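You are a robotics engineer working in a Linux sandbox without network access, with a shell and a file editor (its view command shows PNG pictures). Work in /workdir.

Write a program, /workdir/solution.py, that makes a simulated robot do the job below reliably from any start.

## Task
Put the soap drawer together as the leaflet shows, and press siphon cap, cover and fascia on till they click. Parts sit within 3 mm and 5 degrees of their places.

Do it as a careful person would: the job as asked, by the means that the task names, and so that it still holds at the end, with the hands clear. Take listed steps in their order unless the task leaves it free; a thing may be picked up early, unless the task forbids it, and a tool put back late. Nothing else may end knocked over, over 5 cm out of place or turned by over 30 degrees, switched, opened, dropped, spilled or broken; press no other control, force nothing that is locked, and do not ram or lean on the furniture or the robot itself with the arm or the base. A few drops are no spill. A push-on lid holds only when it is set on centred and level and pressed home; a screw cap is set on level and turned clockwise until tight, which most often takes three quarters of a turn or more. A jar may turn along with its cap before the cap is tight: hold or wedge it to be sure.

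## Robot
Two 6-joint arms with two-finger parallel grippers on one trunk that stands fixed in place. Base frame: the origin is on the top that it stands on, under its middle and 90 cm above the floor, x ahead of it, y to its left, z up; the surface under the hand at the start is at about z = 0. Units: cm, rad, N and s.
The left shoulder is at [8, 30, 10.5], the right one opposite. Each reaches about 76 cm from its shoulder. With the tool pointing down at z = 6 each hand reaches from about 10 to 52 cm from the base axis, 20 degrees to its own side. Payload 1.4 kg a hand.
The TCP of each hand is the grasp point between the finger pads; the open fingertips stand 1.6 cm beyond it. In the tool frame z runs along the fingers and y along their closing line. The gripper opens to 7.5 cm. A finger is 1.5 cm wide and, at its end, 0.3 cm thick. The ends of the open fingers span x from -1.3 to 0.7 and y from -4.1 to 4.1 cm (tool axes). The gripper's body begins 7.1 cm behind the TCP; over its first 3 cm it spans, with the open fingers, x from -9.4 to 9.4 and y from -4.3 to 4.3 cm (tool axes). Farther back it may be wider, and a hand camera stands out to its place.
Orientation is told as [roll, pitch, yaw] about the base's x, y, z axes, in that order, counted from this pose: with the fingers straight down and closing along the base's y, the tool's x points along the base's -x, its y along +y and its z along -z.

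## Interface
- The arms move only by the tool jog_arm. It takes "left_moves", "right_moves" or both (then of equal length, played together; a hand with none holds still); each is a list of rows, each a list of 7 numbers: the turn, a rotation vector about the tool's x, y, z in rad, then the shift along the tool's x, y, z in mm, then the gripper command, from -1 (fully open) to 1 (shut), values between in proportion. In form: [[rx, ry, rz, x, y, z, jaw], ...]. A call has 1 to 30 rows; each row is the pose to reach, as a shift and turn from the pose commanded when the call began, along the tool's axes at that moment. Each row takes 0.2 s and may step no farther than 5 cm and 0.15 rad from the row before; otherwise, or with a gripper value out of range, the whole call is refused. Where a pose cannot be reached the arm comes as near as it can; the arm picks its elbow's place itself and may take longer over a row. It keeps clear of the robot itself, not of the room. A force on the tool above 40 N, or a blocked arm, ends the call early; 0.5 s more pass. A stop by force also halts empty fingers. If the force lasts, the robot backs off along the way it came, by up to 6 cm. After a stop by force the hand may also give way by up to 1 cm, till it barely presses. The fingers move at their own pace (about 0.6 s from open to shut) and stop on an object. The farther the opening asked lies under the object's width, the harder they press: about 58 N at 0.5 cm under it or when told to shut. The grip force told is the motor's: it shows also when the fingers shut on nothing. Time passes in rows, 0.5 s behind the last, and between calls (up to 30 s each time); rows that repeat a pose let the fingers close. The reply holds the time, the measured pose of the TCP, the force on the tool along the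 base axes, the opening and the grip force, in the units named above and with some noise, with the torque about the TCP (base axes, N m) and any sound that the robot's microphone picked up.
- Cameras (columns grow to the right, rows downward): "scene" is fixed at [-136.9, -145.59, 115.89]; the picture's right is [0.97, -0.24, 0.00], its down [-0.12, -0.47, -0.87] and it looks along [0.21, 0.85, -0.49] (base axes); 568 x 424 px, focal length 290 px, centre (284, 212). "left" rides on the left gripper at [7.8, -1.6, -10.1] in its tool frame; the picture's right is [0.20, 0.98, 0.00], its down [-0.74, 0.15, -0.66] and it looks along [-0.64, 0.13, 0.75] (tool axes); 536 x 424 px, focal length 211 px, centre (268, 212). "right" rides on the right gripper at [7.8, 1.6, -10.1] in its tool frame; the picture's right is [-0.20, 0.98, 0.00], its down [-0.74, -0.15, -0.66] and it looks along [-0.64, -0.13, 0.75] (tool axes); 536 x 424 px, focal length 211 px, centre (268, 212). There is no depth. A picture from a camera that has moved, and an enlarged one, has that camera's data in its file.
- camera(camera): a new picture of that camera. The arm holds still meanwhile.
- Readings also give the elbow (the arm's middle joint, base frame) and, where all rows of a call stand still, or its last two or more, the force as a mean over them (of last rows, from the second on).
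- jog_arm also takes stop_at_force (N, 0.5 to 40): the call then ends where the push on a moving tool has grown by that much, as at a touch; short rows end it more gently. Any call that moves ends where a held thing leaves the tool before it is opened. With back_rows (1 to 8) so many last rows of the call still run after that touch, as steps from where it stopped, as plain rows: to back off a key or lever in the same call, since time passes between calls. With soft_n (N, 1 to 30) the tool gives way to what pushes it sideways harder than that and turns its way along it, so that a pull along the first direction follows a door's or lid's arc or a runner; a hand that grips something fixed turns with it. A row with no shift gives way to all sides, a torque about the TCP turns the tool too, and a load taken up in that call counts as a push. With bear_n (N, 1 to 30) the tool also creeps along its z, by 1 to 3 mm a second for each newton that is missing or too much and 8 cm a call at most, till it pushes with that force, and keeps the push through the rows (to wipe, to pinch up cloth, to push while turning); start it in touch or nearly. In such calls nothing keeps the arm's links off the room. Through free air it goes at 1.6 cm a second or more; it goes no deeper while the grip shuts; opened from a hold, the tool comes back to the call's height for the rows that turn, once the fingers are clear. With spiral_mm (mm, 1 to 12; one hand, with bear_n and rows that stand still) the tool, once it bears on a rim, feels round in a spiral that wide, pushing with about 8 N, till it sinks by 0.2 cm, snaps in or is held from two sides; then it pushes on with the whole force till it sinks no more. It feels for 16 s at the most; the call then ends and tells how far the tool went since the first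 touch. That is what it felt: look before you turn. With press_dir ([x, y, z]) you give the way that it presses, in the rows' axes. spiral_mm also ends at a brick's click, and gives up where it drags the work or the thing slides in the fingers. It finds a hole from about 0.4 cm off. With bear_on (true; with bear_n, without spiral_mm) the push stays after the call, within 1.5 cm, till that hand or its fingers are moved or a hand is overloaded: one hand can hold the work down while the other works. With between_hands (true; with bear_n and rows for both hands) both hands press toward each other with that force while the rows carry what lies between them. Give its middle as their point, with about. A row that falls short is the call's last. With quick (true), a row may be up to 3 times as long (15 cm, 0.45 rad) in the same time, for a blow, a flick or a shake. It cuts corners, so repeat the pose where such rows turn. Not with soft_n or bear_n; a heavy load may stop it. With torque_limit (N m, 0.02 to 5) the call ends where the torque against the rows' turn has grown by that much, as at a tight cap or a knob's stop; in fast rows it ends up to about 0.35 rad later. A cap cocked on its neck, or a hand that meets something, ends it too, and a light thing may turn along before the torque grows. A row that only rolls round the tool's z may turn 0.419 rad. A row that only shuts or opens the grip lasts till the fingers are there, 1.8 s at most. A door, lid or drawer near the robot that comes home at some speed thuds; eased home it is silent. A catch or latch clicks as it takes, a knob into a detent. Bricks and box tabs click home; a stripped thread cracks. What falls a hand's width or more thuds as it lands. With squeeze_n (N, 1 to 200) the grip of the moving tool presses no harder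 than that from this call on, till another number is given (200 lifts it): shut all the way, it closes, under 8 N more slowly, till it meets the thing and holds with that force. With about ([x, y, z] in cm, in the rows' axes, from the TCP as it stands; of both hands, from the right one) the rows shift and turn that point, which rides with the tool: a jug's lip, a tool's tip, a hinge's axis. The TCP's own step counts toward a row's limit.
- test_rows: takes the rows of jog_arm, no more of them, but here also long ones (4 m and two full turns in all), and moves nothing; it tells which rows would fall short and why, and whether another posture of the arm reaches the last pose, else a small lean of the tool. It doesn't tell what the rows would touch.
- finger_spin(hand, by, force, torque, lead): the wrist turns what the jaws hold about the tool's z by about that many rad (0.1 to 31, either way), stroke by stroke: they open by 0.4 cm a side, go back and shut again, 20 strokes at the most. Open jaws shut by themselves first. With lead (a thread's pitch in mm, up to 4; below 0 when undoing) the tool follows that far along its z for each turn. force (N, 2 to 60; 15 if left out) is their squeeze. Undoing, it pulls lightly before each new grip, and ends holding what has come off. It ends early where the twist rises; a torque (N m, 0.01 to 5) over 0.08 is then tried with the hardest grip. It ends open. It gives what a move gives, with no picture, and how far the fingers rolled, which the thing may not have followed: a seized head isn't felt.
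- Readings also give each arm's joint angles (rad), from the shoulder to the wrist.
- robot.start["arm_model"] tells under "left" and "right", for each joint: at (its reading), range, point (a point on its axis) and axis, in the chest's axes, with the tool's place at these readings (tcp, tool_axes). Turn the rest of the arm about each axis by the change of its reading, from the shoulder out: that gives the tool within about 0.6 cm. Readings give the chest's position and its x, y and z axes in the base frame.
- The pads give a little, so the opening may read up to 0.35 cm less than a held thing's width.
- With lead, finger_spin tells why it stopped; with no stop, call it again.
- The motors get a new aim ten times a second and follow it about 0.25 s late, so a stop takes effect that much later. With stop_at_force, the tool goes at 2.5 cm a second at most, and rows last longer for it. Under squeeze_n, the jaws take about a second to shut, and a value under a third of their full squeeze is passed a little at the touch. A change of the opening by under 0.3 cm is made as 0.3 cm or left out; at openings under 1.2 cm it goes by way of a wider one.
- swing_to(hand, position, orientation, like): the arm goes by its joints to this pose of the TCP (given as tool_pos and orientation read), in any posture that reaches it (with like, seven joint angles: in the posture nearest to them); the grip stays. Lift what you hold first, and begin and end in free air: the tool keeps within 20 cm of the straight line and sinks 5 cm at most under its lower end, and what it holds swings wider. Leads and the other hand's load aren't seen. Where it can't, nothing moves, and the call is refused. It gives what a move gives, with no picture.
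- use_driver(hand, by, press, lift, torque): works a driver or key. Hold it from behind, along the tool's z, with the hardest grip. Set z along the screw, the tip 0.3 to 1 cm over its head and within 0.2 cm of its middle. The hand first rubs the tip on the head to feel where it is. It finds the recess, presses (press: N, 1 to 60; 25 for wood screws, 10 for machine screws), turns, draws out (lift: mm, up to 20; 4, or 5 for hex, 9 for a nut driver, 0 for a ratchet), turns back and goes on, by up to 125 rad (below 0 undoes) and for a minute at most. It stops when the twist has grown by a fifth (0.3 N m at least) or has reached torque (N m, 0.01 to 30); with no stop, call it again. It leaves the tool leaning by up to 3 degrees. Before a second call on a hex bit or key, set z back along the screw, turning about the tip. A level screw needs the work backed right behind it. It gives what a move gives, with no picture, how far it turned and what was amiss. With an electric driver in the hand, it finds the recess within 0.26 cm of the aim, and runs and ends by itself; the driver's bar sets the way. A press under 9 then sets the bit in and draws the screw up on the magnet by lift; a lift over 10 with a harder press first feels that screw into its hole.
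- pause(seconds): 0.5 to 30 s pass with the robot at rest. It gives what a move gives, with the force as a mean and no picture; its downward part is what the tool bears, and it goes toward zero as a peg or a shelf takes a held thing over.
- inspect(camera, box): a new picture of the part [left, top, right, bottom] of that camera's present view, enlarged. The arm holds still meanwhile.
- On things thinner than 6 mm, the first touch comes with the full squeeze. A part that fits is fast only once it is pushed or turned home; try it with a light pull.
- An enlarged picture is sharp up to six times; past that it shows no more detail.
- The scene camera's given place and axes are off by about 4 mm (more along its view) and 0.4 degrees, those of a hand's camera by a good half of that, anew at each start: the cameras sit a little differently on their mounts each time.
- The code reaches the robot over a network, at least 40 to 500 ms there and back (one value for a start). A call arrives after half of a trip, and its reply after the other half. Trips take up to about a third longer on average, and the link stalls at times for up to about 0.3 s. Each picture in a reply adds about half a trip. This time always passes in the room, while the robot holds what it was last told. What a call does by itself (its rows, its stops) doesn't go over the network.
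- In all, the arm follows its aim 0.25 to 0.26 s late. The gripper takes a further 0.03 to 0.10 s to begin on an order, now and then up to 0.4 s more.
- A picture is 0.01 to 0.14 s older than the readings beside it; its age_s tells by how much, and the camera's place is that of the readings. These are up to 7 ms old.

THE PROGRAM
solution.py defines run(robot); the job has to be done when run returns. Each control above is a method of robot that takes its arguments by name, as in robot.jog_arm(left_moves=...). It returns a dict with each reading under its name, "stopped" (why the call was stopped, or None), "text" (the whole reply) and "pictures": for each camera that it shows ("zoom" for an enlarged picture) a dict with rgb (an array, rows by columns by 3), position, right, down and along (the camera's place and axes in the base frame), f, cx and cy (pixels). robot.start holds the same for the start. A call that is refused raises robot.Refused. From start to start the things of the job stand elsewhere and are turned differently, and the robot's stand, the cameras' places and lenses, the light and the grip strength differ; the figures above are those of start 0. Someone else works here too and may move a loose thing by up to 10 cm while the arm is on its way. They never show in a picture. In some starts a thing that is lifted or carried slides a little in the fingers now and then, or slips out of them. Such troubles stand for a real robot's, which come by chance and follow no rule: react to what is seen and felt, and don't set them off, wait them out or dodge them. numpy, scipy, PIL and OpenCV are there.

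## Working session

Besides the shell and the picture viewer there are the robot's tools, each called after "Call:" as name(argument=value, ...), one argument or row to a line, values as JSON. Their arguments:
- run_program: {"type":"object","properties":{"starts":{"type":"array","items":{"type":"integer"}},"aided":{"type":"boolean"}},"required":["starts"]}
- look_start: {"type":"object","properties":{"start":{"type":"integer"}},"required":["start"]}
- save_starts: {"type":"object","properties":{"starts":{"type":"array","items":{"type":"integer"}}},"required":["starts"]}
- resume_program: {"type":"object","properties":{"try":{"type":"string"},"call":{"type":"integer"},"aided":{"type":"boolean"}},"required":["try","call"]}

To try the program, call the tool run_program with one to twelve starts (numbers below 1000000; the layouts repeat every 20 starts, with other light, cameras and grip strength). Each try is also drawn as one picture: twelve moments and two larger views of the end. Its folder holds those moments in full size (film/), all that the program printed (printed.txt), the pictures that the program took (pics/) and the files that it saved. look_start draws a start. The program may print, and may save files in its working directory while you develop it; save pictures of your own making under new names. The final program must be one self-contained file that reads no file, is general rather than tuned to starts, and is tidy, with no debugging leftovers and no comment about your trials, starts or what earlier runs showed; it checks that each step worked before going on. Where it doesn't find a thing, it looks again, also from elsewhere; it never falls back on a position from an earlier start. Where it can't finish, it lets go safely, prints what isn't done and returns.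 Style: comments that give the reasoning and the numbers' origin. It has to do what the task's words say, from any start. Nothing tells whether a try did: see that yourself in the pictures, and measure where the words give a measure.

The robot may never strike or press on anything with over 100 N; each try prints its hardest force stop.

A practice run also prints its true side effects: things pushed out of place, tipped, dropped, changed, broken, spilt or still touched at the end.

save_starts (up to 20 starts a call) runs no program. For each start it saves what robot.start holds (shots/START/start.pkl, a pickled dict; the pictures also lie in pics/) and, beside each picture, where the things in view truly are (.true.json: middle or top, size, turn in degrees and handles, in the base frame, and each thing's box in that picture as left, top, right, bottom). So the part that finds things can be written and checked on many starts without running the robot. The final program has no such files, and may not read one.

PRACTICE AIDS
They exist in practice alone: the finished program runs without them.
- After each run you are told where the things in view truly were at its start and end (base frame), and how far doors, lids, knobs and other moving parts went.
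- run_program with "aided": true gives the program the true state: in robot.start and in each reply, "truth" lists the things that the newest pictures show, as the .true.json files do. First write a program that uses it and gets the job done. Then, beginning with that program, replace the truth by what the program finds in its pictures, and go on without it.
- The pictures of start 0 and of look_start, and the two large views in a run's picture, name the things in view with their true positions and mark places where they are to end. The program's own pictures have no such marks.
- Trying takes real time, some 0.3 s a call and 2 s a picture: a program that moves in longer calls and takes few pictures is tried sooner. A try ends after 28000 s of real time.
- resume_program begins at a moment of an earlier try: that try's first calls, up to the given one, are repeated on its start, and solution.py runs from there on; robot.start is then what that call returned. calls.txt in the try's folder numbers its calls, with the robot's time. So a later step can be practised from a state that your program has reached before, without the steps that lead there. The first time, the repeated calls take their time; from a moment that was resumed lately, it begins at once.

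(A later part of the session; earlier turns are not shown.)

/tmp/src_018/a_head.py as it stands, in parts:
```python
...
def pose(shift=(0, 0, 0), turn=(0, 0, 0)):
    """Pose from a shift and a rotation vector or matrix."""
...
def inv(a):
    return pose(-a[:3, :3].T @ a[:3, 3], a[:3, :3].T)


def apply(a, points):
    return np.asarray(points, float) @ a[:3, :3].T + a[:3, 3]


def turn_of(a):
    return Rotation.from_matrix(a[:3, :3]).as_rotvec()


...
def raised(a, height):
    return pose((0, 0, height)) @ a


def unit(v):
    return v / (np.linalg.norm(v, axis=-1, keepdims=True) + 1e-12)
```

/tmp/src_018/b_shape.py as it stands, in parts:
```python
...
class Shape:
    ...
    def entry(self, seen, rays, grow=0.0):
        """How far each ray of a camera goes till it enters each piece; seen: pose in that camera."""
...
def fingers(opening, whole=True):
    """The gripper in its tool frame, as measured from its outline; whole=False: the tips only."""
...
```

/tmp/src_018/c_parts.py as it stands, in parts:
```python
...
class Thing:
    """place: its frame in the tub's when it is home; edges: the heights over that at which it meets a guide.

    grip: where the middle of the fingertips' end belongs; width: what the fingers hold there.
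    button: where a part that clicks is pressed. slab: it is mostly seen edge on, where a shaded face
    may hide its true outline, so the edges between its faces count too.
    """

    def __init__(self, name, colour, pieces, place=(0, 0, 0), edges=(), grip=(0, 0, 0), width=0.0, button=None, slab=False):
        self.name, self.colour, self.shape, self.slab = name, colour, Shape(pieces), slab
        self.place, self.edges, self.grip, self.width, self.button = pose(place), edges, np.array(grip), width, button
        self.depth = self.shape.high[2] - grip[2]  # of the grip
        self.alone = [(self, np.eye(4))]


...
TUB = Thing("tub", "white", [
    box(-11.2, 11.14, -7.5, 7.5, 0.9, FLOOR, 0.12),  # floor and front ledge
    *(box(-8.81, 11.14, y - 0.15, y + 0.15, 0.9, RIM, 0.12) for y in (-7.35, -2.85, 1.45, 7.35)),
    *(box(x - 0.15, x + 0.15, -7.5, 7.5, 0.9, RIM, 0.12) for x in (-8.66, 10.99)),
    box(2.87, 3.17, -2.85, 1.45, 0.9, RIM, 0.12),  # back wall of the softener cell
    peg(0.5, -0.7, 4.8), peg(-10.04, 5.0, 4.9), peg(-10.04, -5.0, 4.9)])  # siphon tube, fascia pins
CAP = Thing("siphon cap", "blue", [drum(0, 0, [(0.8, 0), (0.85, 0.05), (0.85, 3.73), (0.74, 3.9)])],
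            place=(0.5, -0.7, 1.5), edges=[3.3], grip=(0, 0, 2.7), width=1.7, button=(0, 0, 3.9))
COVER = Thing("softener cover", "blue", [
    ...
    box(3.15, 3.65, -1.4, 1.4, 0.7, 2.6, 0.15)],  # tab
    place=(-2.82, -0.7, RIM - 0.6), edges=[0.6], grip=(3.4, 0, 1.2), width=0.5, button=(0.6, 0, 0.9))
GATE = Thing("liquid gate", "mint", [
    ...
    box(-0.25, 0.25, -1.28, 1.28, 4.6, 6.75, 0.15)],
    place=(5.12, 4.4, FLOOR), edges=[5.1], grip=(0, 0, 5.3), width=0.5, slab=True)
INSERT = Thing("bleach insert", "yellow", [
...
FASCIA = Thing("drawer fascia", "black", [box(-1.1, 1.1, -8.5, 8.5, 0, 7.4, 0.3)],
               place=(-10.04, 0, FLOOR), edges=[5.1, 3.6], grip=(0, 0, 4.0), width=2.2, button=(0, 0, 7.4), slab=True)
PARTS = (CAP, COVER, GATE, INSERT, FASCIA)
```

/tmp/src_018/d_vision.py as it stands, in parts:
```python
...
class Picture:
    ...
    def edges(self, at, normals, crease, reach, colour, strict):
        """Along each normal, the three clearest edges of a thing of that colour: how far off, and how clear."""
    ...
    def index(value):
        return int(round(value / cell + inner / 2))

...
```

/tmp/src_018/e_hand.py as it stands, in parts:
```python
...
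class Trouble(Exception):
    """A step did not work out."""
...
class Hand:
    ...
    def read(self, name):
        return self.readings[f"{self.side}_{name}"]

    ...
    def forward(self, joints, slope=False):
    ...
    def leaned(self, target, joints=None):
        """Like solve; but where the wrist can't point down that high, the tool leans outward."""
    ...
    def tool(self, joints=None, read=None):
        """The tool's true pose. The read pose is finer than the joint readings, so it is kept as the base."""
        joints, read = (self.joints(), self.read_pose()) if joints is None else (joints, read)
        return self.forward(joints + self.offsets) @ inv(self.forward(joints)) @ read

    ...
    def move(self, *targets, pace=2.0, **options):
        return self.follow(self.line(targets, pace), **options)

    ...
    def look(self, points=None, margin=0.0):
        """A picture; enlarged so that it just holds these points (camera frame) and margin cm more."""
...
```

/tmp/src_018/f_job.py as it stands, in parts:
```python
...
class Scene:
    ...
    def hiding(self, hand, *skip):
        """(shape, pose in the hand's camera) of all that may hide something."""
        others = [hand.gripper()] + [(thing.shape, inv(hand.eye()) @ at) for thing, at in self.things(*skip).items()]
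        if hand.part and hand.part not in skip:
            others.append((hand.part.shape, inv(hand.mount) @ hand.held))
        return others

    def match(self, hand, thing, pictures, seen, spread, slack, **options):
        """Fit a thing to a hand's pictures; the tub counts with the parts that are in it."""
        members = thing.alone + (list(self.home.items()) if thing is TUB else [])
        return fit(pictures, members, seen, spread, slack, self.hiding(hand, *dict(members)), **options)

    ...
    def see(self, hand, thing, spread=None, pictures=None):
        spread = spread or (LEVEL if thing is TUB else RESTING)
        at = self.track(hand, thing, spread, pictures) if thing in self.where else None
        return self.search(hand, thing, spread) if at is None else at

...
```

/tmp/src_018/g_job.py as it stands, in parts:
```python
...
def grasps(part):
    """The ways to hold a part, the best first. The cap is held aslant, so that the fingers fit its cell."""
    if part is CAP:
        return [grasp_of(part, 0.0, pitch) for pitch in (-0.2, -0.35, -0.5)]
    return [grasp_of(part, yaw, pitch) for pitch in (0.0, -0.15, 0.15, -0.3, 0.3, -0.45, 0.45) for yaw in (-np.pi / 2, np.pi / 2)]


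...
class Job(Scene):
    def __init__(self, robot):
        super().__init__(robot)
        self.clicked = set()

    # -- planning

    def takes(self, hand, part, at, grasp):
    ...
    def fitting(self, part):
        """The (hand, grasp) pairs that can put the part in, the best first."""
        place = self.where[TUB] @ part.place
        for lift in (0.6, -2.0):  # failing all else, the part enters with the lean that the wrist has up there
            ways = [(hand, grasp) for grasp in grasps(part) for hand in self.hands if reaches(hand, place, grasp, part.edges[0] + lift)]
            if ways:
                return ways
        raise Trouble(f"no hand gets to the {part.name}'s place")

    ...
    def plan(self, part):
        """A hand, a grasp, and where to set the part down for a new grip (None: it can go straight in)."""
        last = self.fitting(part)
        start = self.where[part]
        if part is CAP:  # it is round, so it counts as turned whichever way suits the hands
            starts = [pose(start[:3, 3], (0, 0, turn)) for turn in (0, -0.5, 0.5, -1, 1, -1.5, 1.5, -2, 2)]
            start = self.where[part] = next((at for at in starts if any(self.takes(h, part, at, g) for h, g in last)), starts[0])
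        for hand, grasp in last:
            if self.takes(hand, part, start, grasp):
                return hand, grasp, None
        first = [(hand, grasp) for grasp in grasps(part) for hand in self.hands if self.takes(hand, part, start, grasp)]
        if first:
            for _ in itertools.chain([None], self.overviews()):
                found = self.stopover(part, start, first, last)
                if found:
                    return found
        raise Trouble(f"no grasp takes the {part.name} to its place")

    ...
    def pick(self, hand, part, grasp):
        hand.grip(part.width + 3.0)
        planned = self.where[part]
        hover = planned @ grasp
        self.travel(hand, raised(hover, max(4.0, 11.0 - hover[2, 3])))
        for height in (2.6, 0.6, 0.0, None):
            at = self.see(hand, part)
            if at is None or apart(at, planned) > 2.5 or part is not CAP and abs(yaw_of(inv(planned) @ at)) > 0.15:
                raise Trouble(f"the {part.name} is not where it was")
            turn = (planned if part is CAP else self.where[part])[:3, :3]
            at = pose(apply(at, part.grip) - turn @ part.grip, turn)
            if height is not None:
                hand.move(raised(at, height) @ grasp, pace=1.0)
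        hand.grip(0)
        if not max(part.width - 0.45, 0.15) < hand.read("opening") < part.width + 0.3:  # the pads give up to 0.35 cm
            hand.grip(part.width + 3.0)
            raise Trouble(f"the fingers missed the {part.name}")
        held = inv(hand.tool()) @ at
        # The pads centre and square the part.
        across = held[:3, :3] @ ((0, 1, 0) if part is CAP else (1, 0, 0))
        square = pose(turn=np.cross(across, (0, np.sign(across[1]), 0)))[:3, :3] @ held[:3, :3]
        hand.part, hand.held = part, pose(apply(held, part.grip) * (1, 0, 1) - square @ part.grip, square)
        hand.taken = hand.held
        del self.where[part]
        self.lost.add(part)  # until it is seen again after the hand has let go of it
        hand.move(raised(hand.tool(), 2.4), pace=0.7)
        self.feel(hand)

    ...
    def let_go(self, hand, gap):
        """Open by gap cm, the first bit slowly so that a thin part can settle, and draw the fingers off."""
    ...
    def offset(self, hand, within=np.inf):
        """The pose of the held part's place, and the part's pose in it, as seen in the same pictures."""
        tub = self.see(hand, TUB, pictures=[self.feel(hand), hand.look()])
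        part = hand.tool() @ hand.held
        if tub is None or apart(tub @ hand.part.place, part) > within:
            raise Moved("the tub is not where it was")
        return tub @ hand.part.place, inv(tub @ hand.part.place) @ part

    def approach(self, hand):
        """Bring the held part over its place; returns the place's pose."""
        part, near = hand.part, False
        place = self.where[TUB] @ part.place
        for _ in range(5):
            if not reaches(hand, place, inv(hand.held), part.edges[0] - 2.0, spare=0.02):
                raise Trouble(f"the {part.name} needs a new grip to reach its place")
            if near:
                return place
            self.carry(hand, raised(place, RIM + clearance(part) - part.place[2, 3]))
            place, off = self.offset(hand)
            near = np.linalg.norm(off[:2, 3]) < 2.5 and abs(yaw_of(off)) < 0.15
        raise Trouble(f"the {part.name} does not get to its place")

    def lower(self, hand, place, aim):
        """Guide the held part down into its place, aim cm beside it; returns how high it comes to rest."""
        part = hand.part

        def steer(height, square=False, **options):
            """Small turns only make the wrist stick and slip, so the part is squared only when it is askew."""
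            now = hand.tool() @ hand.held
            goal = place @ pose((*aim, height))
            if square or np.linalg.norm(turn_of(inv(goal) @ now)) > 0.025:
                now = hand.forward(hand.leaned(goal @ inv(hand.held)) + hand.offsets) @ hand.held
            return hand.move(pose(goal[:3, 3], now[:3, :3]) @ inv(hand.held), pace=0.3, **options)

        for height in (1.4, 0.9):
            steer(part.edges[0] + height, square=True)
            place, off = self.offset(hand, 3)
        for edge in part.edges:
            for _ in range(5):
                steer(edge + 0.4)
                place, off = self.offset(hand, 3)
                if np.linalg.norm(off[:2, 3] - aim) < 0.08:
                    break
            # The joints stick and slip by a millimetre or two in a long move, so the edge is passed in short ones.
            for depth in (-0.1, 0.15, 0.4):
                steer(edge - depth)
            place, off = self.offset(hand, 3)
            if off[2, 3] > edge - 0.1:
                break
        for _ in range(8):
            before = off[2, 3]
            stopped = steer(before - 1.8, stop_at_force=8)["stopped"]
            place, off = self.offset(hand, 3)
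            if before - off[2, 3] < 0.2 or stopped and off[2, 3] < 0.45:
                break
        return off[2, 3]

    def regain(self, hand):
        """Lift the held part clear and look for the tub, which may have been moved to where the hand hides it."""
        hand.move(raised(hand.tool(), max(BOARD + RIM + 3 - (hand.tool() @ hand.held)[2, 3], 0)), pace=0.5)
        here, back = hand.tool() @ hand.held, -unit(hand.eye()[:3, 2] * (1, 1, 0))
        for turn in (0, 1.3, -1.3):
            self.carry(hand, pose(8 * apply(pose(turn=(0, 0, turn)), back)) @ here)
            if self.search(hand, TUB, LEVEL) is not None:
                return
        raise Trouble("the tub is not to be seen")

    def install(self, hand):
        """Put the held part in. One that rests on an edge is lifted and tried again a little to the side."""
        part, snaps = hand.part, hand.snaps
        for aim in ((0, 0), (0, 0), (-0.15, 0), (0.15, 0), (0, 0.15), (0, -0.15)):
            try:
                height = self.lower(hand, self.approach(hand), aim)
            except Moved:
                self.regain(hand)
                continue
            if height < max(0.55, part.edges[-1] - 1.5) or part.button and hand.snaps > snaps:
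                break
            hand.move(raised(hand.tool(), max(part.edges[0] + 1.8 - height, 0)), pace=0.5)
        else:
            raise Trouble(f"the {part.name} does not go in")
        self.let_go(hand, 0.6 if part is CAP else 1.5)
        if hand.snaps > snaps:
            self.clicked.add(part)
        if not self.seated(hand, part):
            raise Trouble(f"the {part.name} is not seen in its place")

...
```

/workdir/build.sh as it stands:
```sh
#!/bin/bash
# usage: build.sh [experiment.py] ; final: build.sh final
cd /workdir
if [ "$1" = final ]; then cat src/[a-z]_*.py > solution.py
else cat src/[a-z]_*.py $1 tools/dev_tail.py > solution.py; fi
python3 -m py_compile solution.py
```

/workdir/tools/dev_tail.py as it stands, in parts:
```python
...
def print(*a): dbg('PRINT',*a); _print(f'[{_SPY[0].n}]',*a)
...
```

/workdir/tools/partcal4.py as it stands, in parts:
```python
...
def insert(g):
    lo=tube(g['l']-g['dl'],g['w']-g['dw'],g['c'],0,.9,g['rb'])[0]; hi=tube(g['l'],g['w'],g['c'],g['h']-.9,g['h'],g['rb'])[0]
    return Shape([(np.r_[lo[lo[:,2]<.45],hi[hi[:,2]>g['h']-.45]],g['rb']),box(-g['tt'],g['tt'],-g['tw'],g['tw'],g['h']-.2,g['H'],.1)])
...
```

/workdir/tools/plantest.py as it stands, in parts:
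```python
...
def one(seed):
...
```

```bash
cd /workdir && python3 - <<'EOF'
p='src/g_job.py'; s=open(p).read()
def rep(a,b):
    global s
    assert s.count(a)==1,(s.count(a),a)
    s=s.replace(a,b)
rep('''        for height in (2.6, 0.6, 0.0, None):
            at = self.see(hand, part)
            if at is None''','''        at = None
        for height in (2.6, 0.6, 0.0, None):
            if at is None or self.shown(hand, part) > 0.5:  # on the way down it may pass out of sight behind the tub
                at = self.see(hand, part)
            if at is None''')
old=s[s.index("    def lower(self, hand, place, aim):"):s.index("    def regain(self, hand):")]
new='''    def lower(self, hand, place, aim):
        """Guide the held part down into its place, aim cm beside it; returns how high it comes to rest."""
        part = hand.part

        def steer(*heights, berth=0.0, square=False, **options):
            """Move to these heights in turn, then look. Returns the part's position in its place."""
            nonlocal place
            for height in heights:
                now, goal = hand.tool() @ hand.held, place @ pose((aim[0] - berth, aim[1], height))
                # Small turns only make the wrist stick and slip, so the part is squared only when it is askew.
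                if square or np.linalg.norm(turn_of(inv(goal) @ now)) > 0.025:
                    now = hand.forward(hand.leaned(goal @ inv(hand.held)) + hand.offsets) @ hand.held
                hand.move(pose(goal[:3, 3], now[:3, :3]) @ inv(hand.held), pace=0.3, **options)
            place, off = self.offset(hand, 3)
            return off[:3, 3]

        # The fascia ends 0.13 cm before the tub's front wall, so it passes that wall's rim with a wider berth.
        berth = 0.35 if part is FASCIA else 0.0
        for height in (1.4, 0.9):
            steer(part.entry + height, berth=berth, square=True)
        if berth:
            steer(part.edge + 0.9, berth=berth)
        for _ in range(5):
            off = steer(part.edge + 0.4)
            if off[2] > part.edge + 0.9:
                return off[2]
            if np.linalg.norm(off[:2] - aim) < 0.08:
                break
        # The joints stick and slip by a millimetre or two in a long move, so the edge is passed in short ones.
        height = steer(*(part.edge - depth for depth in (-0.1, 0.15, 0.4)))[2]
        for _ in range(10):
            before, height = height, steer(height - 1.8, stop_at_force=8)[2]
            if height < 0.45:
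                break
            if before - height < 0.2:  # the joints' friction alone can end such a move; a short plain one tells
                height = steer(height - 0.5)[2]
                if before - height < 0.3:
                    break
        return height

'''
s=s.replace(old,new)
old=s[s.index("    def install(self, hand):"):s.index("        self.let_go(hand, 0.6 if part is CAP else 1.5)")]
new='''    def enters(self, hand, aim):
        """Try once to put the held part in. If it rests on an edge, it is lifted clear again."""
        part, snaps = hand.part, hand.snaps
        height = self.lower(hand, self.approach(hand), aim)
        if height < max(0.55, part.edge - 1.5) or part.button and hand.snaps > snaps:
            return True
        hand.move(raised(hand.tool(), 2.0), pace=0.5)
        if self.offset(hand)[1][2, 3] < height + 0.6:  # the tub rises with it: it is in its guides, and binds in the grip
            hand.move(raised(hand.tool(), -2.0), pace=0.5)
            return True
        hand.move(raised(hand.tool(), max(part.entry - height, 0)), pace=0.5)
        return False

    def install(self, hand):
        """Put the held part in. After three tries it gets a new grip, as it may sit askew in this one."""
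        part, snaps = hand.part, hand.snaps
        for attempt in range(3):
            try:
                if self.enters(hand, next(self.aims) if attempt else (0, 0)):
                    break
            except Moved:
                self.regain(hand)
        else:
            raise Trouble(f"the {part.name} does not go in")
'''
s=s.replace(old,new)
rep('''        self.clicked = set()
''','''        self.clicked = set()
        # For further tries: a picture can mislead by a millimetre or so, the same way each time.
        self.aims = itertools.cycle(((0, 0), (-0.15, 0), (0.15, 0), (0, 0), (0, 0.15), (0, -0.15)))
''')
rep("part.edges[0] + lift","part.entry + lift")
rep("part.edges[0] - 2.0","part.entry - 2.0")
rep('''        raise Trouble(f"no grasp takes the {part.name} to its place")''','''        self.lost |= {TUB, part}  # worth a fresh look
        raise Trouble(f"no grasp takes the {part.name} to its place")''')
open(p,'w').write(s)

p='src/c_parts.py'; s=open(p).read()
rep("edges: the heights over that at which it meets a guide.","edge: the height over that at which it meets its guides.")
rep("place=(0, 0, 0), edges=(), grip","place=(0, 0, 0), edge=0.0, entry=None, grip")
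rep("self.place, self.edges, self.grip, self.width, self.button = pose(place), edges, np.array(grip), width, button","self.place, self.edge, self.entry = pose(place), edge, entry or edge\n        self.grip, self.width, self.button = np.array(grip), width, button")
rep("edges=[3.3]","edge=3.3"); rep("edges=[0.6]","edge=0.6")
s=s.replace("edges=[5.1],","edge=5.1,"); rep("edges=[5.1, 3.6]","edge=3.6, entry=5.1")
rep('''    grip: where the middle''','''    entry: the height at which it first comes close to the tub, if that is sooner.
    grip: where the middle''')
open(p,'w').write(s)

p='src/f_job.py'; s=open(p).read()
rep('''    def match(self, hand, thing,''','''    def shown(self, hand, thing):
        """The share of a thing that nothing hides from the hand's camera."""
        points = apply(inv(hand.eye()) @ self.where[thing], thing.shape.skin)
        free = np.min([shape.entry(at, unit(points)).min(1) for shape, at in self.hiding(hand, thing)], axis=0)
        return np.mean(free > np.linalg.norm(points, axis=1))

    def match(self, hand, thing,''')
open(p,'w').write(s)
EOF
grep -n "edges\[" src/*.py tools/plantest.py | grep -v "edges\[[:ki]"; cat >> /tmp/shown.py <<'EOF'
import sys; sys.path.insert(0,'/workdir/tools')
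from v import *
for part in PARTS:
    out=[]
    for g in grasps(part)[:8]:
        m=pose((7.8,-1.6,-10.1),np.transpose([[0.20,0.98,0],[-0.74,0.15,-0.66],[-0.64,0.13,0.75]]))
        eye=g@m; pts=apply(inv(eye),part.shape.skin)
        free=fingers(part.width+3).entry(inv(m),unit(pts)).min(1)
        out.append(np.mean(free>np.linalg.norm(pts,axis=1)))
    print(part.name,np.round(out,2))
EOF
python3 /tmp/shown.py
```

```text
siphon cap [1. 1. 1.]
softener cover [0.93 0.89 0.93 0.9  0.92 0.88 0.95 0.92]
liquid gate [1. 1. 1. 1. 1. 1. 1. 1.]
bleach insert [0.93 0.92 0.96 0.95 0.9  0.88 0.97 0.96]
drawer fascia [1.   1.   1.   1.   0.97 0.97 1.   1.  ]
```

```bash
cd /workdir && python3 - <<'EOF'
p='src/g_job.py'; s=open(p).read()
a='''            if height < 0.45:
                break
            if before - height < 0.2:  # the joints' friction alone can end such a move; a short plain one tells
                height = steer(height - 0.5)[2]
                if before - height < 0.3:
                    break
'''
b='''            if before - height < 0.25 and height > 0.45:  # the joints' friction alone can end such a move; a short plain one tells
                height = steer(height - 0.5)[2]
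            if before - height < 0.25:
                break
'''
assert a in s; open(p,'w').write(s.replace(a,b))
EOF
sed -i 's/part.edges\[0\]/part.entry/g' tools/plantest.py; ./build.sh
```

```text
(no output)
```

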